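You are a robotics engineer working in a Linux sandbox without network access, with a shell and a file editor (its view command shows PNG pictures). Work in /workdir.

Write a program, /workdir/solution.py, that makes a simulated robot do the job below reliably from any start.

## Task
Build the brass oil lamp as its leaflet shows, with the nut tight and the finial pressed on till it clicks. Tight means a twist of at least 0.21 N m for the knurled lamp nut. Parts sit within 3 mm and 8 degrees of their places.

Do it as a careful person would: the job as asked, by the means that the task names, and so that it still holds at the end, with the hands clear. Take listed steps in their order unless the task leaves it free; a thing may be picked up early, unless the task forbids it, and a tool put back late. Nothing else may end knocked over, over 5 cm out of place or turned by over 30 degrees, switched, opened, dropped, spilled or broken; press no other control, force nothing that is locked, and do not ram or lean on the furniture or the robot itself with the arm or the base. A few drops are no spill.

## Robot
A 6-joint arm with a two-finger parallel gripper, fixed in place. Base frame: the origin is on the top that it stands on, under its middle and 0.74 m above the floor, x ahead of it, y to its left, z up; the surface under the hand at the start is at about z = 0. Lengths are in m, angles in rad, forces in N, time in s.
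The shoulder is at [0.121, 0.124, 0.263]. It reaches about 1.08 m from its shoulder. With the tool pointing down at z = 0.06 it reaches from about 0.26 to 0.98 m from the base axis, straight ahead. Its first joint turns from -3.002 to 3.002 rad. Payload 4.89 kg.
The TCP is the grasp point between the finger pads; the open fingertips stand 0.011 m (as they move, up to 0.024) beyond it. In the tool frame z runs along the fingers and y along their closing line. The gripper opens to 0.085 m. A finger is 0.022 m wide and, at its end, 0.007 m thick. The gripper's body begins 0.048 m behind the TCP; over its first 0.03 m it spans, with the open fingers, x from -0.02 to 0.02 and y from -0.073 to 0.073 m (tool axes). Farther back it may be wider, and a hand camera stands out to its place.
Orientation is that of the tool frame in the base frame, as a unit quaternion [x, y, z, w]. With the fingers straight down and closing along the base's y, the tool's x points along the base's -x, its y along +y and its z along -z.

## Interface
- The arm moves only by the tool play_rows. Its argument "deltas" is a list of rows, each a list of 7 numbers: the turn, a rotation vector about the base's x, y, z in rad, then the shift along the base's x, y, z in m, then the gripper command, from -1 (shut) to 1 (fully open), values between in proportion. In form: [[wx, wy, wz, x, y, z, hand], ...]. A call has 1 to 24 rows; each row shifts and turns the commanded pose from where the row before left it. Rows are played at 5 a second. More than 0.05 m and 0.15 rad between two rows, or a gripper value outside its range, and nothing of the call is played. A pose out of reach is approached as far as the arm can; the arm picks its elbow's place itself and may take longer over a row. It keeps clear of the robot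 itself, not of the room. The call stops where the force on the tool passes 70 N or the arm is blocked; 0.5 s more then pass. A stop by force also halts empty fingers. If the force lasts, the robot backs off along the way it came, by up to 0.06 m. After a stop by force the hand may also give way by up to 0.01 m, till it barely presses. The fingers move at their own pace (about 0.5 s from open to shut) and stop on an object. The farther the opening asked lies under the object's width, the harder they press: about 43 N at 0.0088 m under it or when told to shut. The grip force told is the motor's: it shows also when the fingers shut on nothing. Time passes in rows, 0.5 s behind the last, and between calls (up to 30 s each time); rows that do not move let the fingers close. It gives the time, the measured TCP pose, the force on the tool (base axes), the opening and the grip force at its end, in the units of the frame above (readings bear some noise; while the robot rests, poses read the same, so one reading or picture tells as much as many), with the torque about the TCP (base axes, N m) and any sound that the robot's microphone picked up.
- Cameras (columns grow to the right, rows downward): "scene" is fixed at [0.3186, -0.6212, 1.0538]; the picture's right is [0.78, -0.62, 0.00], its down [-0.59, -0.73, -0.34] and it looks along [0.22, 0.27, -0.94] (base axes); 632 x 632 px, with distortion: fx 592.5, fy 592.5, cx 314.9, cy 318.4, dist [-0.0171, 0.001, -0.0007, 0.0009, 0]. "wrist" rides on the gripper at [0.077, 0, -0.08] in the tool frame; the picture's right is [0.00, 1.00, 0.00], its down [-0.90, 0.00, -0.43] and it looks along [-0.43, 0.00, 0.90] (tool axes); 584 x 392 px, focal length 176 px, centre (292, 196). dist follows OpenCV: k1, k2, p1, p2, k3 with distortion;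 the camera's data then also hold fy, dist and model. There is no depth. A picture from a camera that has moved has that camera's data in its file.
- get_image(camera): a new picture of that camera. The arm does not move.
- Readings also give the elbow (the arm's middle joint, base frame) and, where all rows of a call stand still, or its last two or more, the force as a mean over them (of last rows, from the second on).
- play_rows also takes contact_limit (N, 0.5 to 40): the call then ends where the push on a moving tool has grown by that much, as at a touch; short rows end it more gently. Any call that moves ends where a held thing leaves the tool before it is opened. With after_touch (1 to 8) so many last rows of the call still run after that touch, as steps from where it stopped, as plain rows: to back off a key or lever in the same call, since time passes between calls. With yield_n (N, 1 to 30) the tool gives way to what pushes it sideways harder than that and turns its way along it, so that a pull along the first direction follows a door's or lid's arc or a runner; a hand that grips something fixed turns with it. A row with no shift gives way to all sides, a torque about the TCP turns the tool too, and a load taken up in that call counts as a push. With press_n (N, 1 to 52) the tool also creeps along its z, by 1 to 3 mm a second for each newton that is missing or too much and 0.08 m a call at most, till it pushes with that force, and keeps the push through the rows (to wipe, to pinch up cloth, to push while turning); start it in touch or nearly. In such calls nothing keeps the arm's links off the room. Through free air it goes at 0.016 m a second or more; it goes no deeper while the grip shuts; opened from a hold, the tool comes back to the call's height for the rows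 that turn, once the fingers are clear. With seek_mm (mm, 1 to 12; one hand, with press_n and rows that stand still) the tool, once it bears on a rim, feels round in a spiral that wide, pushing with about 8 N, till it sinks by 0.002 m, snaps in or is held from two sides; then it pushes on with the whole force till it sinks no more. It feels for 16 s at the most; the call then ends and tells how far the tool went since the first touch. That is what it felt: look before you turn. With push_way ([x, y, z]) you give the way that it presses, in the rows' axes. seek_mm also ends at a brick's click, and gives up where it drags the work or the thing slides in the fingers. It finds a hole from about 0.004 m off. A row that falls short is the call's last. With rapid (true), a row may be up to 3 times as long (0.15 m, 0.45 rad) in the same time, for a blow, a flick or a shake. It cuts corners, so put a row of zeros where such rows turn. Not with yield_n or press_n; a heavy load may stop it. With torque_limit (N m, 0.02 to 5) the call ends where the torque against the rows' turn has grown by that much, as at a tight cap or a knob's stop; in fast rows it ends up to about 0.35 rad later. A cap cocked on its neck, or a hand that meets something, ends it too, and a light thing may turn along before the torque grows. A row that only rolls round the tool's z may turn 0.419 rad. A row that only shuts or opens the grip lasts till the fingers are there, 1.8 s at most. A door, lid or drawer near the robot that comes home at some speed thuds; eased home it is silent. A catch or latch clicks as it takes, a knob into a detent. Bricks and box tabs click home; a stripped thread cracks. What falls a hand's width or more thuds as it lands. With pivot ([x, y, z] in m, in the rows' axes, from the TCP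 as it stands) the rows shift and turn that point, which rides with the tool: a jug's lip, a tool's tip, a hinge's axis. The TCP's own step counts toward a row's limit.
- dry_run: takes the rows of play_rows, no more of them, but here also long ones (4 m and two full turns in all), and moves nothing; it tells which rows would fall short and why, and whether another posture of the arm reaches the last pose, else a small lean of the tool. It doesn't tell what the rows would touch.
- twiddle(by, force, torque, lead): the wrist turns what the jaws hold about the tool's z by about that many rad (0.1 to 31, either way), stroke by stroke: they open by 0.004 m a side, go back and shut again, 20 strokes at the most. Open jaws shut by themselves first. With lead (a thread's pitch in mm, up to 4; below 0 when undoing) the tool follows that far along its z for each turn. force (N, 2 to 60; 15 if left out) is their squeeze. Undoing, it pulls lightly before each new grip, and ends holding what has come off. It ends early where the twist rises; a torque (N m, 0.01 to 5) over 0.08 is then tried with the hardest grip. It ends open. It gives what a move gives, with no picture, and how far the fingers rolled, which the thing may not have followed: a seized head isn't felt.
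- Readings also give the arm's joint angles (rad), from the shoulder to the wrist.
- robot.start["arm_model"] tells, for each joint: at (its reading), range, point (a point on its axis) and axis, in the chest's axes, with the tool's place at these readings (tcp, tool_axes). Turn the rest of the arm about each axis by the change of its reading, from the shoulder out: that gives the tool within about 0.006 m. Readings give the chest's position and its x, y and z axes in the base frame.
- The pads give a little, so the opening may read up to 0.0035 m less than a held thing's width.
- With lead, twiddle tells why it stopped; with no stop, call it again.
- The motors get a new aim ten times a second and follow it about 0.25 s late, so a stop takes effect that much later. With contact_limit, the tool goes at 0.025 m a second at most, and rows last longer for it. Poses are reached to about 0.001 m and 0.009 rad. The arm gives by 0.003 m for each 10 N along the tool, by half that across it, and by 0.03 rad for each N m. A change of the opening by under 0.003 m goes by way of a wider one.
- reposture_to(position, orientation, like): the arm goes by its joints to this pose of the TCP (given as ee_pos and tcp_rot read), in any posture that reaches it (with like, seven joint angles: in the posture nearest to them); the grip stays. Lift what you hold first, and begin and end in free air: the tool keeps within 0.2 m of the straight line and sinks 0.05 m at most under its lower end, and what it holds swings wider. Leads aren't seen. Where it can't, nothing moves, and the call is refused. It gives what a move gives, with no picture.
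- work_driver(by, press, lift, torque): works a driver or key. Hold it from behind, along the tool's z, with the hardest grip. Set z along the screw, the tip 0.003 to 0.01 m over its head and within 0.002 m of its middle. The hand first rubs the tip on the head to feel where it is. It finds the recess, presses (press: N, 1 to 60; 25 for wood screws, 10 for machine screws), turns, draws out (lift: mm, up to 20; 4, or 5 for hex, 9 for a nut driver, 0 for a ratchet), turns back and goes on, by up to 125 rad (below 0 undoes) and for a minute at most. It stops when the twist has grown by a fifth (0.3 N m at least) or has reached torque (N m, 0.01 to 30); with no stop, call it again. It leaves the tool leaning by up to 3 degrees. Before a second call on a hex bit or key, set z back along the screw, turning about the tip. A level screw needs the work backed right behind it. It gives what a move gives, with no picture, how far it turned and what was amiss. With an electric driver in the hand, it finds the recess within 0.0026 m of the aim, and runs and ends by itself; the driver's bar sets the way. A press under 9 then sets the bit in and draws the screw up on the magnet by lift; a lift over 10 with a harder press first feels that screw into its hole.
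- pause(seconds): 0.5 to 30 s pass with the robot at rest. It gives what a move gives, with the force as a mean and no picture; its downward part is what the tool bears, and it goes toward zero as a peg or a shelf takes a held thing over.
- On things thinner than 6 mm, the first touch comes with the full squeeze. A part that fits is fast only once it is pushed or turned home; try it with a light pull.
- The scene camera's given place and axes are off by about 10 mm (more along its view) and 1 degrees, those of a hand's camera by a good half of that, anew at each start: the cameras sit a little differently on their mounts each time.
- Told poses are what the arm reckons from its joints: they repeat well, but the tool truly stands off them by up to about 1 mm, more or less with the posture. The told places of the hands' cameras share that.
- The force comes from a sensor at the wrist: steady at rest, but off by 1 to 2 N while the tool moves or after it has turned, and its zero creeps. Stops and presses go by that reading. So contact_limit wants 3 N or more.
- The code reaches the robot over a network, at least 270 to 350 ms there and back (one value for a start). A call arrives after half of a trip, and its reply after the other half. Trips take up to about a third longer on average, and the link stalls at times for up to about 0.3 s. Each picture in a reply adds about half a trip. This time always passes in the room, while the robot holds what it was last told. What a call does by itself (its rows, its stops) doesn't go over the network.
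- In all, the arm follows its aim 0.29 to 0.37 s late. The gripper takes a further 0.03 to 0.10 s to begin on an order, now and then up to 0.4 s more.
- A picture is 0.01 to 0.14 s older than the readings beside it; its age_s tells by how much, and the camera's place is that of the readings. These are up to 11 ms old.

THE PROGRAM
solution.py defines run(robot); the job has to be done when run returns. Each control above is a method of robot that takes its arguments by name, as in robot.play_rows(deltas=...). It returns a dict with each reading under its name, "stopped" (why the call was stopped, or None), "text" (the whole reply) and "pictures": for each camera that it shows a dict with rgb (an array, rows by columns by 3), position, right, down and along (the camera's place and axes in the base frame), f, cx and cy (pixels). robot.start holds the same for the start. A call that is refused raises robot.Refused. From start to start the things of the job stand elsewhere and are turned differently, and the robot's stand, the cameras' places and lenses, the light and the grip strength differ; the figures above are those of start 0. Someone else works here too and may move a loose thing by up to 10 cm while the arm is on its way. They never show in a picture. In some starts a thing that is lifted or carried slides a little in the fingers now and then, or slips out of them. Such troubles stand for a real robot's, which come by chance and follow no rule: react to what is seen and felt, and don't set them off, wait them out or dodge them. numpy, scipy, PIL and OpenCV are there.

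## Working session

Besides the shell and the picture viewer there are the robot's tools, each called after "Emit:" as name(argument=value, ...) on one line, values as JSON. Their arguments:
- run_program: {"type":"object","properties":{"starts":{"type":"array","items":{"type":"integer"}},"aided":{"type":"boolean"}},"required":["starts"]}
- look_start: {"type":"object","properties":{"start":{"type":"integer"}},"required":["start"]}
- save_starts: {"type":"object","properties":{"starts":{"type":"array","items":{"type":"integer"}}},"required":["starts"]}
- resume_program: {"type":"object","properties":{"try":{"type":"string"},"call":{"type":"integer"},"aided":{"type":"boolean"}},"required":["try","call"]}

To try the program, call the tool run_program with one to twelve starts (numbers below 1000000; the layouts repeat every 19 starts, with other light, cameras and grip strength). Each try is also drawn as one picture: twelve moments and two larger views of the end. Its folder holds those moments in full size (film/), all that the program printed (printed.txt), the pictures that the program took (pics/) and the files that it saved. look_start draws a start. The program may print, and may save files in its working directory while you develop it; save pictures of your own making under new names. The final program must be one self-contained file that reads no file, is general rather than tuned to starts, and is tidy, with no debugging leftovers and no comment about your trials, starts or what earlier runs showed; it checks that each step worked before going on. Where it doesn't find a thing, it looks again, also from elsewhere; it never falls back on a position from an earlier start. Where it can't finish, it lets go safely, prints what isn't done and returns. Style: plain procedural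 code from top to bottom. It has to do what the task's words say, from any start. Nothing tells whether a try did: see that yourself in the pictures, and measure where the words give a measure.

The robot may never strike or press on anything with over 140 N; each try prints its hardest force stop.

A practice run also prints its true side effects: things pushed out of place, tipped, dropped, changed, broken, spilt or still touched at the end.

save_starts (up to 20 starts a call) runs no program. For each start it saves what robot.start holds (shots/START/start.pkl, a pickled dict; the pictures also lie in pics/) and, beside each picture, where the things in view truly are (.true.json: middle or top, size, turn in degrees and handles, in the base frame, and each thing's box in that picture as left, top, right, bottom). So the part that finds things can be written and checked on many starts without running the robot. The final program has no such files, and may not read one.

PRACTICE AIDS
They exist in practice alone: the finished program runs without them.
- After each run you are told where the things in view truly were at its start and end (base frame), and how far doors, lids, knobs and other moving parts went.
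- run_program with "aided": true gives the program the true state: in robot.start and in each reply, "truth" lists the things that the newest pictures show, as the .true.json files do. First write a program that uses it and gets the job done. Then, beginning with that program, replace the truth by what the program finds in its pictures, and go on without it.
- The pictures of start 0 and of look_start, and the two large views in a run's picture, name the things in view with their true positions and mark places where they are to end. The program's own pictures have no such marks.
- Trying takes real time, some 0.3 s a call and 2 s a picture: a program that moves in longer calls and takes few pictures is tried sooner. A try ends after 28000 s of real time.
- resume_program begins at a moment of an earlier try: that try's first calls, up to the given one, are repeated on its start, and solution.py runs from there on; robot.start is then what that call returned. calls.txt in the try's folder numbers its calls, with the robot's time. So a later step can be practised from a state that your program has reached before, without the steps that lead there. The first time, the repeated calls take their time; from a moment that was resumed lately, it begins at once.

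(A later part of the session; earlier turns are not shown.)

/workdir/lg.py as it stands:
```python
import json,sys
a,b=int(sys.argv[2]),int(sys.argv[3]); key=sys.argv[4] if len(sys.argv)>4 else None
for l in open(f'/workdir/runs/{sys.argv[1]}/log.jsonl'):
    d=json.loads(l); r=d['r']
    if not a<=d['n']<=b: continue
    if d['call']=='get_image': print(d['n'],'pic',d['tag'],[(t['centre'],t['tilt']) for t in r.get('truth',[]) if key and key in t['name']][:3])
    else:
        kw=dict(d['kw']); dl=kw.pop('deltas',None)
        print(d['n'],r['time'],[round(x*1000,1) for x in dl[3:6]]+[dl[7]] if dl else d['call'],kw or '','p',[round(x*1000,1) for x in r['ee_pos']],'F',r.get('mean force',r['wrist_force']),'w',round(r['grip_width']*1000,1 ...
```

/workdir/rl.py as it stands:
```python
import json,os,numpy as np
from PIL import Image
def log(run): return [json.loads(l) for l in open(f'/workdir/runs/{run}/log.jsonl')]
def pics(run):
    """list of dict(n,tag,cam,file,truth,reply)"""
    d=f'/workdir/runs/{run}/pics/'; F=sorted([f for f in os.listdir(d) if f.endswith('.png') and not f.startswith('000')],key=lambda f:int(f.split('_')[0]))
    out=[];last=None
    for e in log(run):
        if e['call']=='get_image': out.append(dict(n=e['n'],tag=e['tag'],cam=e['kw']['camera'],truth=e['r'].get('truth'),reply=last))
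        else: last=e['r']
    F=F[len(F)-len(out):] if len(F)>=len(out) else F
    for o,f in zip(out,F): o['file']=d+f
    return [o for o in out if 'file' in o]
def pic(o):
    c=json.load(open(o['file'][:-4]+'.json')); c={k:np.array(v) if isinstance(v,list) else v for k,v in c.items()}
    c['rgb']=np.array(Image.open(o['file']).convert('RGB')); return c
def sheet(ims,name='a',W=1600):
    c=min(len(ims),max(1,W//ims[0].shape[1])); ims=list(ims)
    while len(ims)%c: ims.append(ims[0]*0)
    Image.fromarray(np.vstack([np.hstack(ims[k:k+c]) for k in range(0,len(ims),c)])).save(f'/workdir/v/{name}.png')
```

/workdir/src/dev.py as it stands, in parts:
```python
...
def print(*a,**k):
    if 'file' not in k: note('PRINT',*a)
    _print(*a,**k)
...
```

```bash
cd /workdir
head -c 6000 runs/016_start1/notes.txt | cut -c1-150
```

```text
19 mount [2.69, -3.58, 8.17, 1.91, -15.19, -4.09]
29 mount [2.33, -4.5, 7.89, -0.79, -14.64, -3.59]
29 survey [] found 20 of 20 unknown [('red', [422.0, 151.0], 10)]
36   rod [-1.49, -2.89] [0.4300000071525574, 0.7099999785423279, 0.6200000047683716]
36 rod at [623.24, -291.69]
36 == collar t 105.1 cpu 26
36 plan collar [463.68, -422.14] room 3.71 lean 39.0 yaws [142.5, 142.5]
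40   located [463.68, -422.39] by [0.0, -0.25] 2
49   located [464.13, -422.45] by [0.45, -0.06] 2
53   offset [0.1, 0.25]
53   offset [-0.25, 0.25]
54   picked w 47.7 grip [11.45, -0.0, 23.79]
62   offset [0.25, 0.25]
63   push 4 False left 0.21 F [0.4, -1.3, -1.0]
65   push 4 True left 91.61 F [0.1, 0.2, -2.0]
67   push 5 True left 4.21 F [0.6, -0.1, 1.1]
69 == large baluster t 171.0 cpu 28
69 plan large baluster [669.7, -607.26] room 6.98 lean 39.0 yaws [135.0, 142.5]
73   located [669.64, -607.1] by [-0.06, 0.17] 2
82   located [669.83, -606.82] by [0.19, 0.28] 2
86   offset [-3.24, -1.05]
86   offset [-2.5, -1.05]
87   picked w 39.1 grip [12.76, 0.0, 28.94]
93   offset [-2.35, -1.55]
94   push 4 False left -0.02 F [0.0, 0.0, -2.0]
96   push 4 True left 3.88 F [0.8, -0.2, -1.8]
98 == large tier t 228.0 cpu 29
98 plan large tier [329.62, -156.86] room 5.57 lean 36.0 yaws [52.5, 142.5]
102   located [330.07, -156.24] by [0.45, 0.62] 2
111   located [330.44, -156.9] by [0.37, -0.66] 2
115   offset [4.85, 3.96]
115   offset [4.85, 3.96]
116   picked w 25.6 grip [12.71, -0.0, 30.09]
121   offset [0.2, 0.64]
121 PRINT large tier: the large tier has slid in the fingers
126 plan large tier [330.44, -156.9] room 5.57 lean 36.0 yaws [52.5, 142.5]
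130   located [331.37, -157.72] by [0.93, -0.81] 2
137 PRINT large tier: the large tier is not where it was
154 survey [('blue di', 0.7), ('finial', 0.66)] found 18 of 18 unknown []
160   rod [0.1, -0.1] [0.38999998569488525, 0.7200000286102295, 0.6100000143051147]
160 rod at [623.34, -291.79]
160 plan large tier [332.57, -158.05] room 5.57 lean 36.0 yaws [60.0, 142.5]
165   located [332.16, -158.81] by [-0.41, -0.76] 2
174   located [333.42, -159.17] by [1.26, -0.36] 2
178   offset [0.88, 0.35]
178   offset [1.32, 0.35]
179   picked w 26.0 grip [12.57, 0.0, 29.86]
183   offset [0.49, 0.84]
184   push 4 False left 0.36 F [0.2, -0.3, -2.4]
186   push 4 True left 4.36 F [-0.4, 0.3, -2.8]
188 == cup t 414.6 cpu 38
194   rod [0.1, -0.0] [0.38999998569488525, 0.6499999761581421, 0.5400000214576721]
194 rod at [623.44, -291.79]
194 pins 10.05 0.9300000071525574
194 plan cup [974.62, -356.41] room 8.98 lean 18.0 yaws [157.5, 75.0]
198   located [974.38, -355.72] by [-0.24, 0.69] 2
200   offset [-0.2, 0.48]
203   offset [-0.73, 0.25]
203   offset [-0.15, 0.43]
204   picked w 35.2 grip [7.95, 0.0, 42.68]
210   offset [2.24, 0.38]
211   push 4 False left 0.35 F [0.0, -0.1, 1.0]
213   push 4 False left 0.65 F [-0.2, -0.2, 2.2]
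213 PRINT cup: the cup finds no seat
224   rod [-0.3, 0.1] [0.38999998569488525, 0.6499999761581421, 0.550000011920929]
224 rod at [623.14, -291.69]
224 pins 9.49 0.9399999976158142
224 plan cup [973.99, -355.93] room 8.98 lean 18.0 yaws [157.5, 75.0]
228   located [974.23, -356.07] by [0.24, -0.14] 2
230   offset [0.2, 0.88]
233   offset [-0.53, 0.78]
233   offset [0.05, 0.88]
234   picked w 34.4 grip [7.24, -0.0, 42.85]
242   offset None
243   push 4 False left 0.21 F [0.4, 0.0, 1.3]
245   push 4 False left 1.01 F [0.3, -0.3, 2.7]
245 PRINT cup: the cup finds no seat
256   rod [0.1, -0.0] [0.3799999952316284, 0.6600000262260437, 0.550000011920929]
256 rod at [623.24, -291.69]
256 pins 9.6 0.9200000166893005
256 plan cup [973.95, -356.46] room 8.98 lean 18.0 yaws [157.5, 75.0]
260   located [974.34, -357.58] by [0.39, -1.12] 2
262   offset [0.35, 0.68]
265   offset [-0.25, 0.48]
265   offset [0.1, 0.63]
266   picked w 34.4 grip [7.51, -0.0, 42.34]
274   offset [10.43, 2.54]
274 PRINT cup: the cup has slid in the fingers
279 plan cup [973.97, -357.84] room 8.98 lean 18.0 yaws [157.5, 75.0]
283   located [974.53, -358.2] by [0.56, -0.35] 2
285   offset [-0.3, 0.35]
288   offset [-0.1, 0.25]
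288   offset [-0.15, 0.33]
289   picked w 34.0 grip [7.99, 0.0, 42.66]
296   offset [9.98, 2.89]
296 PRINT cup: the cup has slid in the fingers
301 plan cup [974.46, -358.03] room 8.98 lean 18.0 yaws [157.5, 75.0]
305   located [975.31, -358.7] by [0.85, -0.67] 2
307   offset [-0.05, 0.63]
310   offset [-0.3, 0.53]
310   offset [-0.33, 0.58]
311   picked w 34.0 grip [8.06, -0.0, 42.52]
315   offset None
316   push 4 False left 0.67 F [-0.1, 0.0, 0.8]
318   push 4 False left 0.67 F [0.0, 0.5, 2.1]
318 PRINT cup: the cup finds no seat
329   rod [0.1, -0.0] [0.3700000047683716, 0.6600000262260437, 0.5699999928474426]
329 rod at [623.33, -291.69]
329 pins 9.78 0.9200000166893005
329 plan cup [975.14, -358.8] room 8.98 lean 18.0 yaws [157.5, 75.0]
333   located [976.11, -359.59] by [0.97, -0.79] 2
335   offset [-0.15, 0.15]
338   offset [-0.58, 0.2]
338   offset [-0.53, 0.2]
339   picked w 34.0 grip [7.56, -0.0, 42.68]
345   offset [10.01, 2.63]
345 PRINT cup: the cup has slid in the fingers
350 plan cup [976.06, -359.87] room 8.98 lean 18.0 yaws [157.5, 75.0]
354   located [976.46, -359.31] by [0.39, 0.56] 2
356   offset [-0.73, 0.78]
359   offset [-0.83, 0.68]
359   offset [-0.05, 0.83]
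360   picked w 34.0 grip [7.18, 0.0, 42.56]
364   offset [9.78, 2.44]
364 PRINT cup: the cup has slid in the fingers
369 plan cup [976.32, -359.32] room 8.98 lean 18.0 yaws [157.5, 75.0]
373   located [976.4, -359.86] by [0.08, -0.53] 2
375   offset [-0.1, 0.63]
378   offset [-0.33, 0.53]
378   offset [0.15, 0.58]
379   picked w 34.4 grip [7.71, 0.0, 42.79]
384   offset None
385   push 4 False left 0.22 F [0.0, 0.1, 0.6]
387   push 4 False left 0.82 F [-0.2, -0.5, 2.2]
387 PRINT cup: the cup finds no seat
387 PRINT Stopped: the cup finds no seat. Not done: cup, cup, cup, cup, cup, cup, red bead, small baluster, small tier, cup, cup, cup, cup, green bead
```

```bash
cd /workdir && sed -n '/== large tier/,$p' runs/016_start3/notes.txt | cut -c1-150 | head -24; echo; grep -v "^[0-9]* *rod" runs/016_start4/notes.txt | cut -c1-150 | head -9; echo;  sed -n '/== large bal/,$p' runs/016_start2/notes.txt | cut -c1-130 | head -36
```

```text
101 == large tier t 229.8 cpu 27
101 plan large tier [224.64, -251.88] room 5.57 lean 36.0 yaws [22.5, 97.5]
105   located [223.7, -251.6] by [-0.94, 0.28] 2
114   located [224.03, -251.64] by [0.33, -0.04] 2
118   offset [0.2, 0.3]
118   offset [0.15, 0.3]
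119   picked w 24.7 grip [12.71, -0.0, 29.74]
124   offset [-5.89, -9.4]
124 PRINT large tier: the large tier has slid in the fingers
125 PRINT large tier: no clear way for the arm
126 PRINT large tier: no clear way for the arm
127 PRINT large tier: no clear way for the arm
128 PRINT large tier: no clear way for the arm
129 PRINT large tier: no clear way for the arm
130 PRINT large tier: no clear way for the arm
131 PRINT large tier: no clear way for the arm
131 PRINT Stopped: no clear way for the arm. Not done: large tier, cup, cup, cup, cup, cup, cup, red bead, small baluster, small tier, cup, cup, cup, 
132 PRINT The hand could not be cleared: no clear way for the arm.

19 mount [3.76, 6.09, 3.83, 4.33, 5.41, 0.72]
29 mount [3.85, 6.07, 4.12, 4.45, 5.28, 0.52]
29 survey [('finial', 0.66)] found 20 of 20 unknown []
36 == collar t 106.5 cpu 23
36 plan collar [60.85, -534.05] room 3.71 lean 39.0 yaws [127.5, 90.0]
38 PRINT collar: the collar is not where it was
57 survey [('finial', 0.48)] found 20 of 20 unknown []
63 plan collar [61.04, -534.26] room 3.71 lean 39.0 yaws [127.5, 90.0]
65 PRINT collar: the collar is not where it was

80 == large baluster t 184.0 cpu 26
80 plan large baluster [837.82, -259.8] room 6.98 lean 39.0 yaws [187.5, 127.5]
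84   located [837.71, -260.44] by [-0.11, -0.64] 2
93   located [838.09, -261.25] by [0.38, -0.81] 2
97   offset [4.9, -6.06]
97   offset [3.96, -6.06]
98   picked w 39.6 grip [13.38, -0.0, 28.84]
103   offset [-4.77, -6.6]
103 PRINT large baluster: the large baluster has slid in the fingers
108 plan large baluster [838.09, -261.25] room 6.98 lean 39.0 yaws [187.5, 127.5]
112   located [838.55, -262.14] by [0.46, -0.89] 2
121   located [838.42, -262.81] by [-0.13, -0.67] 2
125   offset [3.14, -6.63]
125   offset [2.59, -6.68]
126   picked w 39.6 grip [13.66, -0.0, 29.45]
132   offset [-4.08, -6.85]
132 PRINT large baluster: the large baluster has slid in the fingers
137 plan large baluster [838.42, -262.81] room 6.98 lean 39.0 yaws [187.5, 127.5]
141   located [838.0, -264.16] by [-0.42, -1.34] 2
150   located [838.36, -264.86] by [0.37, -0.7] 2
154   offset [2.18, -7.05]
154   offset [1.93, -7.05]
155   picked w 39.6 grip [13.25, -0.0, 29.4]
162   offset [-0.93, -7.0]
163   push 4 False left 0.12 F [-0.4, 0.2, -1.5]
165   push 4 True left 134.52 F [-0.2, 0.5, -3.0]
167   push 5 True left 4.02 F [0.1, 0.2, 0.5]
169 == large tier t 346.3 cpu 31
169 plan large tier [386.44, -80.03] room 5.57 lean 36.0 yaws [75.0, 127.5]
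171 PRINT large tier: the large tier is not where it was
188 survey [('cup', 0.44), ('cup', 0.5), ('finial', 0.6)] found 18 of 18 unknown []
194   rod [-0.0, -0.2] [0.41999998688697815, 0.6800000071525574, 0.7200000286102295]
194 rod at [570.46, -421.03]
194 plan large tier [385.92, -79.67] room 5.57 lean 36.0 yaws [75.0, 127.5]
197 PRINT large tier: the large tier is not where it was
215 survey [('cup', 0.69), ('finial', 0.63)] found 18 of 18 unknown []
```

```bash
cd /workdir && cat > sh.py <<'E'
import sys,cv2
from rl import *
box=sys.argv[1].split(','); x0,y0,x1,y1=map(int,box[:4]); k=float(box[4]); ims=[]
for a in sys.argv[2:]:
    run,ns=a.split(':'); P=pics(run.replace('/','_start'))
    for n in ns.split(','):
        lo,hi=(int(n.split('-')[0]),int(n.split('-')[-1]))
        for o in P:
            if lo<=o['n']<=hi:
                im=cv2.resize(pic(o)['rgb'][y0:y1,x0:x1],None,fx=k,fy=k,interpolation=cv2.INTER_CUBIC if k>1 else cv2.INTER_AREA);cv2.putText(im,f"{run} {o['n']} {o['tag'][:28]}",(3,12),0,.38,(0,255,255));ims.append(im)
sheet(ims)
E
python sh.py 0,0,584,392,.68 016/3:118,124 016/4:38 016/2:171,97,103 016/1:137,115,121,203,210,274; python lg.py 016_start3 118 126 foot | cut -c1-200
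```

```text
118 pic large tier:pick<bring<stack [([0.252, -0.52, 0.1], 0)]
119 257.5 [0.0, 0.0, 80.0, 3]  p [230.6, -249.3, 111.9] F [0.3, -0.3, -4.0] w 23.9  
120 260.9 [20.0, -264.6, 150.1, 12]  p [250.9, -513.4, 262.9] F [-2.9, 5.1, -2.6] w 23.9  
121 262.5 [-0.3, -0.5, -26.9, 3]  p [250.2, -514.4, 237.7] F [-3.3, 4.9, 0.6] w 23.9  
122 264.1 [0.4, 0.5, -1.7, 3]  p [250.8, -514.1, 235.8] F [-3.2, 5.1, 0.9] w 23.9  
123 265.6 [0.0, 0.0, 0.0, 3]  p [250.7, -514.1, 235.7] F [-3.32, 5.09, 0.86] w 23.9  
124 pic large tier:check_grip<thread<stack [([0.258, -0.561, 0.115], 22)]
125 268.5 [0.0, 0.0, 34.8, 2] {'contact_limit': 10} p [251.3, -512.6, 268.1] F [-1.7, 4.9, -4.1] w 23.9  
126 270.2 [0.0, 0.0, 2.4, 1] {'contact_limit': 10} p [250.7, -513.1, 270.6] F [-1.1, 5.4, -3.5] w 23.9  
```

View /workdir/v/a.png

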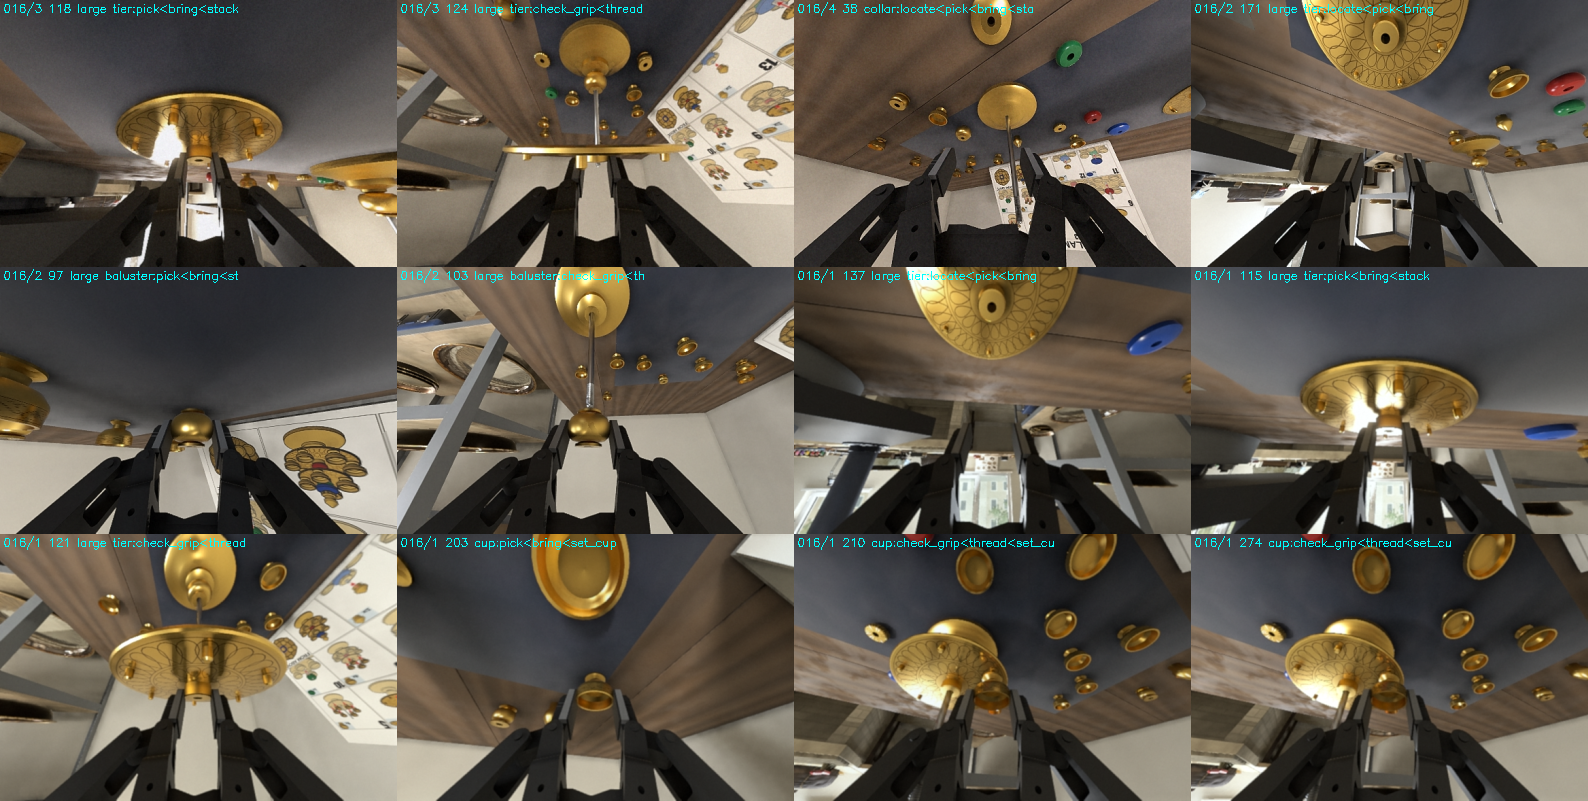

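```bash
cd /workdir && python lg.py 016_start1 206 216 'large lamp' | cut -c1-150; python - <<'E'
import rl,numpy as np
for e in rl.log('016_start1'):
    if e['n'] in (203,210,218,220) and e['call']=='get_image': print(e['n'],[(t['name'][:9],t['centre'],t['tilt'],t['yaw']) for t in e['r']['truth'] if t['centre'][2]>.03 or t['centre'][0]>.95])
E
```

```text
206 451.5 [-0.0, -0.5, -26.5, 3]  p [682.9, -276.6, 132.1] F [2.1, 4.4, -0.7] w 35.2  
207 453.1 [-0.3, 0.5, -0.1, 3]  p [682.2, -276.5, 132.2] F [1.8, 4.0, -1.2] w 35.2  
208 454.8 [0.3, 0.3, -0.1, 3]  p [682.7, -275.8, 132.0] F [1.6, 4.3, -1.3] w 35.2  
209 456.4 [0.0, 0.0, 0.0, 3]  p [682.7, -275.8, 132.0] F [1.65, 4.34, -1.37] w 35.2  
210 pic cup:check_grip<thread<set_cup [([0.622, -0.291, 0.08], 0)]
211 459.4 [0.0, 0.0, -14.0, 7] {'contact_limit': 4} p [682.9, -276.1, 118.4] F [0.0, -0.1, 1.0] w 35.2  
212 461.1 [0.0, 0.0, 0.0, 3]  p [682.9, -276.1, 118.4] F [0.02, 0.15, 1.14] w 35.2  
213 462.6 [-0.2, -0.6, -3.4, 2] {'contact_limit': 4} p [682.9, -275.7, 115.7] F [-0.2, -0.2, 2.2] w 35.2  
214 469.8 [0.0, 0.0, 154.8, 6] {'contact_limit': 10} p [682.3, -276.7, 269.0] F [0.6, 0.1, -0.6] w 35.2  
215 473.4 [286.5, -77.1, -166.0, 13]  p [969.3, -353.5, 103.4] F [-1.3, -4.5, 0.0] w 35.2  
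216 477.3 [0.0, 0.0, -64.0, 13] {'contact_limit': 4} p [969.5, -353.8, 43.0] F [0.4, 0.0, 0.2] w 34.8 stopped in row 13: the force on the tool changed
203 [('lamp foot', [0.622, -0.291, 0.1], 0, -143.0), ('wide bras', [0.622, -0.291, 0.033], 0, 58.0), ('large bal', [0.622, -0.291, 0.056], 0, 86.0), ('large lam', [0.622, -0.291, 0.08], 0, 100.0), ('small bal', [0.986, -0.504, 0.012], 0, 100.0), ('oil cup', [0.973, -0.355, 0.014], 0, -124.0)]
210 [('lamp foot', [0.622, -0.291, 0.1], 0, -143.0), ('wide bras', [0.622, -0.291, 0.033], 0, 58.0), ('large bal', [0.622, -0.291, 0.056], 0, 86.0), ('large lam', [0.622, -0.291, 0.08], 0, 100.0), ('small bal', [0.986, -0.504, 0.012], 0, 100.0), ('oil cup', [0.681, -0.28, 0.103], 1, 153.0)]
220 [('lamp foot', [0.622, -0.291, 0.1], 0, -143.0), ('wide bras', [0.622, -0.291, 0.033], 0, 58.0), ('large bal', [0.622, -0.291, 0.056], 0, 86.0), ('large lam', [0.622, -0.291, 0.08], 0, 100.0), ('small bal', [0.986, -0.504, 0.012], 0, 100.0), ('oil cup', [0.973, -0.355, 0.014], 0, -128.0)]
```

```bash
cd /workdir && wc -l src/*.py && cat mk.sh
```

```text
  308 src/a_arm.py
  368 src/b_eye.py
  505 src/c_job.py
   65 src/dev.py
 1246 total
#!/bin/bash
cd /workdir
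if [ "$1" = final ]; then cat src/a_arm.py src/b_eye.py src/c_job.py > solution.py; else cat src/a_arm.py src/b_eye.py src/c_job.py src/dev.py > solution.py; fi
python -m pyflakes solution.py 2>/dev/null | grep -v "imported but\|redefinition\|multiple imports"; python -c "import ast;ast.parse(open('solution.py').read())"; wc -l solution.py
```

```bash
cd /workdir && cat src/a_arm.py
```

```text
"""Build the brass oil lamp.

The hand camera finds the parts and the rod. Each part is taken with its axis upright, lowered to its seat and
only then let go. Low on the rod the hand leans, so that the rod passes beside it.

A stance is (x, y, z, yaw, lean): the place of the TCP, the bearing of the hand's camera side, and how far the
hand leans to that side. The fingers always close along a level line.
"""
from types import SimpleNamespace

import cv2
import numpy as np
from scipy.optimize import least_squares, linear_sum_assignment
from scipy.spatial.transform import Rotation

UP = np.array([0.0, 0.0, 1.0])


def kind(tint, outline, hole, width, waist, tips):
    """Shape of a part, given in mm: rings (radius, height) of its outline, whether it has a hole on top, and the
    width at which, the height at which and the height down to which the fingers take it."""
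    outline = np.array(outline) / 1000
    return SimpleNamespace(tint=tint, outline=outline, hole=hole, width=width / 1000, waist=waist / 1000,
                           tips=tips / 1000, radius=outline[:, 0].max(), height=outline[:, 1].max())


KINDS = {
    "foot": kind("brass", [(59.5, 0), (60, 5), (45, 15), (30, 22), (12, 26)], False, 120, 5, 2),
    "collar": kind("brass", [(22.5, 0), (23.5, 8), (12, 14)], True, 48, 6, 2.5),
    "large baluster": kind("brass", [(10, 0), (14.5, 5), (18.5, 13), (19, 19), (15.5, 27), (11, 32)], True, 40, 16, 6),
    "large tier": kind("brass", [(73.5, 0), (74, 4), (12, 16)], True, 24, 12, 5.5),
    "cup": kind("brass", [(10.5, 0), (16.5, 19), (17.5, 28)], False, 35, 24, 17),
    "red bead": kind("red", [(12, 0), (16.5, 6), (16, 11), (12.5, 17)], True, 32, 8.5, 2),
    "small baluster": kind("brass", [(11, 0), (13, 10), (13, 14), (12, 24)], True, 28, 12, 4),
    "small tier": kind("brass", [(51, 0), (51.5, 4), (12, 16)], True, 24, 12, 6),
    "green bead": kind("green", [(10.5, 0), (14.5, 6), (15, 11), (12, 17)], True, 32, 8.5, 3),
    "blue disc": kind("blue", [(20.5, 0), (21.3, 7.5), (10, 13.3)], True, 42, 5, 2),
    "nut": kind("brass", [(10, 0), (12.5, 3), (14, 13.2)], True, 29, 8, 3),
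    "finial": kind("brass", [(7.5, 0), (11, 14), (10.5, 20), (4.5, 29), (0.5, 34)], False, 24, 16, 8),
}
ROD_RADIUS, ROD_TOP = 0.004, 0.2005
ROD_END = ((0.003, 0), (ROD_RADIUS, 0.002), (ROD_RADIUS, 0.029))
HOLE_RADIUS, RIM_RADIUS, MARK_SEEN = 0.0042, 0.0168, 0.2
PINS = {"large tier": (6, 0.0586), "small tier": (4, 0.0386)}
PLATE, PIN_TOP = 0.004, 0.013

SHOULDER = np.array([0.06, 0.0, 0.263])
UPPER_ARM, FOREARM, WRIST_SIDE, WRIST_OUT, TOOL_LENGTH = 0.425, 0.392, 0.134, 0.1, 0.242
FULL_OPENING, HALF_FINGER = 0.085, 0.011
FAR = 0.05


class Trouble(Exception):
    """A step that could not be done."""


# ---------------------------------------------------------------- the arm's shape

def unit(vectors):
    return vectors / np.linalg.norm(vectors, axis=-1, keepdims=True)


def bearing(angle):
    return np.stack([np.cos(angle), np.sin(angle), np.zeros_like(angle)], -1)


def wrap(angle):
    return (angle + np.pi) % (2 * np.pi) - np.pi


def attitude(yaw, lean):
    """The tool's axes, as columns."""
    side, cos, sin = bearing(yaw), np.cos(lean)[..., None], np.sin(lean)[..., None]
    x, z = side * cos - UP * sin, -UP * cos - side * sin
    return np.stack([x, np.cross(z, x), z], -1)


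def posture(stances):
    """Inverse kinematics: first joint, last joint, whether the stance is in reach, and balls that cover the arm."""
    axes = attitude(stances[:, 3], stances[:, 4])
    x, z = axes[..., 0], axes[..., 2]
    wrist = stances[:, :3] - TOOL_LENGTH * z - SHOULDER
    spread = np.hypot(wrist[:, 0], wrist[:, 1])
    swing = np.arctan2(wrist[:, 1], wrist[:, 0]) - np.arcsin(np.minimum(WRIST_SIDE / spread, 1))
    ahead, left = bearing(swing), bearing(swing + np.pi / 2)
    out = unit(np.cross(z, left))
    joint = wrist - WRIST_OUT * out
    far, high = (joint * ahead).sum(1), joint[:, 2]
    bend = np.arccos(np.clip((far ** 2 + high ** 2 - UPPER_ARM ** 2 - FOREARM ** 2) / (2 * UPPER_ARM * FOREARM), -1, 1))
    pitch = np.arctan2(far, high) - np.arctan2(FOREARM * np.sin(bend), UPPER_ARM + FOREARM * np.cos(bend))
    roll = np.arctan2((x * np.cross(out, z)).sum(1), -(x * out).sum(1))
    reachable = (bend > 0.2) & (bend < 2.6) & (spread > 0.27) & (abs(roll) < 2.9) & (abs(swing) < 2.9)
    elbow = UPPER_ARM * (ahead * np.sin(pitch)[:, None] + UP * np.cos(pitch)[:, None])
    forearm_end = joint - WRIST_SIDE * left
    links = [(0.5 * elbow + 0.138 * left, elbow + 0.138 * left, 0.07), (elbow, forearm_end, 0.055),
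             (0.2 * elbow + 0.8 * forearm_end - 0.02 * left, joint, 0.072), (joint - 0.02 * out, wrist + 0.02 * out, 0.06),
             (wrist - 0.03 * z, wrist + 0.07 * z, 0.055), (wrist + 0.07 * z, wrist + 0.118 * z, 0.044)]
    steps = np.linspace(0, 1, 7)[:, None]
    balls = np.concatenate([a[:, None] + steps * (b - a)[:, None] for a, b, _ in links], 1) + SHOULDER
    return swing, roll, reachable, balls, np.repeat([radius for _, _, radius in links], len(steps))


def fingertip(opening):
    """How far the fingertips stand beyond the TCP."""
    return np.sqrt(0.0572 ** 2 - (opening / 2 - 0.0053) ** 2) - 0.0324


def block(low, high, step):
    ticks = [np.linspace(a, b, int(np.ceil((b - a) / step)) + 1) for a, b in zip(low, high)]
    return np.stack(np.meshgrid(*ticks), -1).reshape(-1, 3)


def hand_points(opening):
    """Points that fill the hand, in tool axes, each with the room that it needs round it."""
    y, z = opening / 2, fingertip(opening)
    rings = block((0, 0, -0.12), (2 * np.pi, 0, -0.078), 0.25)
    pieces = [(block((-HALF_FINGER, y, z - 0.04), (HALF_FINGER, y + 0.008, z), 0.008), 0.0),
              (block((-0.02, y + 0.002, z - 0.055), (0.02, y + 0.03, z - 0.04), 0.015), 0.002),
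              (block((-0.02, 0, -0.078), (0.02, 0.073, -0.048), 0.01)[::2], 0.0),
              (block((-0.02, 0, -0.048), (0.02, 0.01, -0.048), 0.005), -0.003),
              (0.0375 * bearing(rings[:, 0]) + rings[:, 2:] * UP, 0.0),
              (block((-0.052, 0, -0.118), (-0.034, 0.018, -0.075), 0.009), 0.0),
              (block((0.066, 0, -0.112), (0.095, 0.018, -0.075), 0.015), 0.004),
              (block((0.036, 0, -0.125), (0.07, 0.01, -0.105), 0.02), 0.004)]
    points = np.vstack([piece for piece, _ in pieces])
    room = np.concatenate([np.full(len(piece), need) for piece, need in pieces])
    return np.vstack([points, points * [1, -1, 1]]), np.tile(room, 2)


def clearance(s, stances, opening, skip=None, load=None):
    """The smallest gap between the robot and the room in each stance; -1 where the stance is out of reach."""
    _, _, reachable, balls, radii = posture(stances)
    result = np.full(len(stances), -1.0)
    stances, balls = stances[reachable], balls[reachable]
    hand, room = hand_points(opening)
    if load is not None:
        hand, room = np.vstack([hand, load]), np.r_[room, np.zeros(len(load))]
    hand = stances[:, None, :3] + hand @ attitude(stances[:, 3], stances[:, 4]).transpose(0, 2, 1)
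    points = np.concatenate([hand, balls], 1).astype(np.float32)
    x, y, z = np.ascontiguousarray(points.transpose(2, 0, 1))
    gaps = np.where(np.linalg.norm(points - stances[:, None, :3], axis=2) > 0.09, z, FAR).astype(np.float32)
    posts = [(*part.place[:2], KINDS[part.kind].radius,
              part.place[2] + (PIN_TOP if part.kind in PINS else KINDS[part.kind].height))
             for part in s.parts if part is not skip] + s.posts
    if s.rod is not None:
        posts.append((*s.rod[:2], ROD_RADIUS, ROD_TOP))
    for post_x, post_y, radius, top in posts:
        near = (abs(x - post_x) < radius + 0.1) & (abs(y - post_y) < radius + 0.1) & (z < top + 0.1)
        beside, above = np.hypot(x[near] - post_x, y[near] - post_y) - radius, z[near] - top
        gap = np.where((beside > 0) & (above > 0), np.hypot(beside, above), np.maximum(beside, above))
        gaps[near] = np.minimum(gaps[near], gap)
    for normals, offsets in s.solids:
        gaps = np.minimum(gaps, np.max([points @ normal - offset for normal, offset in zip(normals, offsets)], 0))
    result[reachable] = np.minimum((gaps - np.r_[room, radii]).min(1, initial=FAR), FAR)
    return result


def solid(axes, origin, low, high):
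    """A box with the given axes (rows), as the planes that bound it."""
    normals = np.vstack([axes, -axes])
    return normals.astype(np.float32), (normals @ origin + np.r_[high, np.negative(low)]).astype(np.float32)


# ---------------------------------------------------------------- moving

def tool_pose(s):
    return np.array(s.reply["ee_pos"]), Rotation.from_quat(s.reply["tcp_rot"]).as_matrix()


def present_stance(s):
    position, axes = tool_pose(s)
    return np.r_[position, np.arctan2(axes[0, 1], -axes[1, 1]), np.arctan2(-axes[2, 0], -axes[2, 2])]


def raised(stance, height):
    return stance + np.array([0, 0, height, 0, 0])


def play(s, rows, **options):
    """Play rows of (turn, shift) with the present grip command; tell whether they all ran."""
    command = float(np.clip(2 * s.command / FULL_OPENING - 1, -1, 1))
    rows = [[float(value) for value in row] + [command] for row in rows]
    for first in range(0, len(rows), 24):
        s.reply = s.robot.play_rows(deltas=rows[first:first + 24], **options)
        if s.reply["stopped"]:
            return False
    return True


def shift(s, offset, step=0.03, **options):
    count = int(np.linalg.norm(offset) / step) + 1
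    return play(s, [np.r_[0, 0, 0, offset / count]] * count, **options)


def set_fingers(s, opening):
    s.command = opening
    play(s, [np.zeros(6)] * 2)


def rows_through(s, stances):
    position, axes = tool_pose(s)
    rows = []
    for stance in stances:
        next_axes = attitude(stance[3], stance[4])
        rows.append(np.r_[Rotation.from_matrix(next_axes @ axes.T).as_rotvec(), stance[:3] - position])
        position, axes = stance[:3], next_axes
    return rows


def to_polar(stance):
    """A stance about the first joint's axis, its yaw counted in whole turns as the last joint has it."""
    swing, roll = posture(stance[None])[:2]
    yaw = swing[0] - roll[0] + np.pi
    x, y = stance[:2] - SHOULDER[:2]
    return np.array([np.hypot(x, y), np.arctan2(y, x), stance[2], yaw + wrap(stance[3] - yaw), stance[4]])


def from_polar(polar):
    return np.c_[SHOULDER[:2] + polar[:, :1] * bearing(polar[:, 1])[:, :2], polar[:, 2:]]


def path_through(corners):
    """Stances, one row apart, through corners in polar form; the hand slows down at each corner."""
    path = []
    for a, b in zip(corners, corners[1:]):
        change = abs(b - a)
        length = np.linalg.norm(change[:3] * [1, max(a[0], b[0]), 1])
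        count = int(max(length / 0.04, np.hypot(*change[3:]) / 0.13))
        if length + change[3:].sum() > 0.002:
            steps = np.r_[np.arange(1, count + 2) / (count + 1), 1]
            path.append(from_polar(a + steps[:, None] * (b - a)))
    return np.vstack(path) if path else from_polar(corners[-1][None])


def lifted(polar, height):
    """The polar stance at no less than this height, drawn in as far as the reach demands."""
    trials = np.tile(np.r_[polar[:2], max(height, polar[2]), polar[3:]], (40, 1))
    trials[:, 0] -= np.arange(40) * 0.005
    return trials[posture(from_polar(trials))[2].argmax()]


def travel(s, goal, opening=None):
    """Go to a stance by the lowest way that is clear."""
    start, end = to_polar(present_stance(s)), to_polar(goal)
    width = max(s.reply["grip_width"], opening or 0)
    enough = min(0.025, 0.8 * clearance(s, np.array([present_stance(s), goal]), width, s.held, s.load).min())
    ways = [[start, end]] + [[start, lifted(start, height), lifted(end, height), end]
                             for height in (0.12, 0.19, 0.26, 0.32, 0.4)]
    for _ in range(60):
        scatter = s.random.uniform(-1, 1, (2, 5)) * [0.12, 0.2, 0, 0, 0]
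        heights = s.random.uniform(0.1, 0.42, 2)
        ways.append([start, lifted(start + scatter[0], heights[0]), lifted(end + scatter[1], heights[1]), end])
    best_gap, best = -1, None
    for corners in ways:
        path = path_through(corners)
        gap = clearance(s, path, width, s.held, s.load).min()
        if gap > best_gap:
            best_gap, best = gap, path
        if gap >= max(enough, 0.002):
            break
    if best_gap < 0:
        raise Trouble("no clear way for the arm")
    s.command = s.command if opening is None else opening
    if not play(s, rows_through(s, best)):
        raise Trouble(f"the arm was stopped on its way ({s.reply['stopped']})")


def settle(s, goal, within=0.0004):
    """Close in on a nearby stance. The arm ignores tiny steps, so each correction rides on a short lift."""
    for gain in (1, 1, 0.7, 0.6, 0.5):
        row = rows_through(s, [goal])[0]
        if np.linalg.norm(row[3:5]) < within and abs(row[5]) < 0.001 and np.linalg.norm(row[:3]) < 0.012:
            return
        lift = np.r_[0, 0, 0, 0.008 * UP]
        count = int(max(np.linalg.norm(row[3:]) / 0.03, np.linalg.norm(row[:3]) / 0.1)) + 1
        play(s, [(gain * row + lift) / count] * count + [np.zeros(6), -lift])


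# ---------------------------------------------------------------- choosing how to hold a part

YAWS = np.radians(np.arange(0, 360, 7.5))
LEANS = np.radians([0, 6, 12, 18, 24, 30, 36, 39, 42, 46, 50])


def holding_stances(name, place, yaws, lean):
    """Stances in which the middle of the pads meets the waist of a part whose underside is at `place`."""
    shape = KINDS[name]
    cos, sin, tip = np.cos(lean), np.sin(lean), fingertip(shape.width)
    rise = shape.waist - shape.tips
    near = rise * sin / cos
    far = min(rise * cos / max(sin, 1e-6), 2 * HALF_FINGER / cos - near)
    along = HALF_FINGER * cos - tip * sin + (near - far) / 2
    height = HALF_FINGER * sin + tip * cos + shape.tips
    return np.c_[place - along * bearing(yaws) + height * UP, yaws, np.full(len(yaws), lean)]


def best_holds(s, part, place, opening, rises, leans=LEANS):
    """For each lean: the stance with most room for holding the part at `place` and straight above, and that room."""
    holds = []
    for lean in leans:
        stances = holding_stances(part.kind, place, YAWS, lean)
        gaps = clearance(s, stances, opening, part)
        for rise in rises:
            free = gaps > 0
            gaps[free] = np.minimum(gaps[free], clearance(s, raised(stances[free], rise), opening, part))
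        scores = np.minimum(gaps, 0.008) + 0.1 * np.minimum(gaps, 0.03) - 0.0008 * abs(posture(stances)[1])
        holds.append((gaps[scores.argmax()], stances[scores.argmax()]))
    return holds
```

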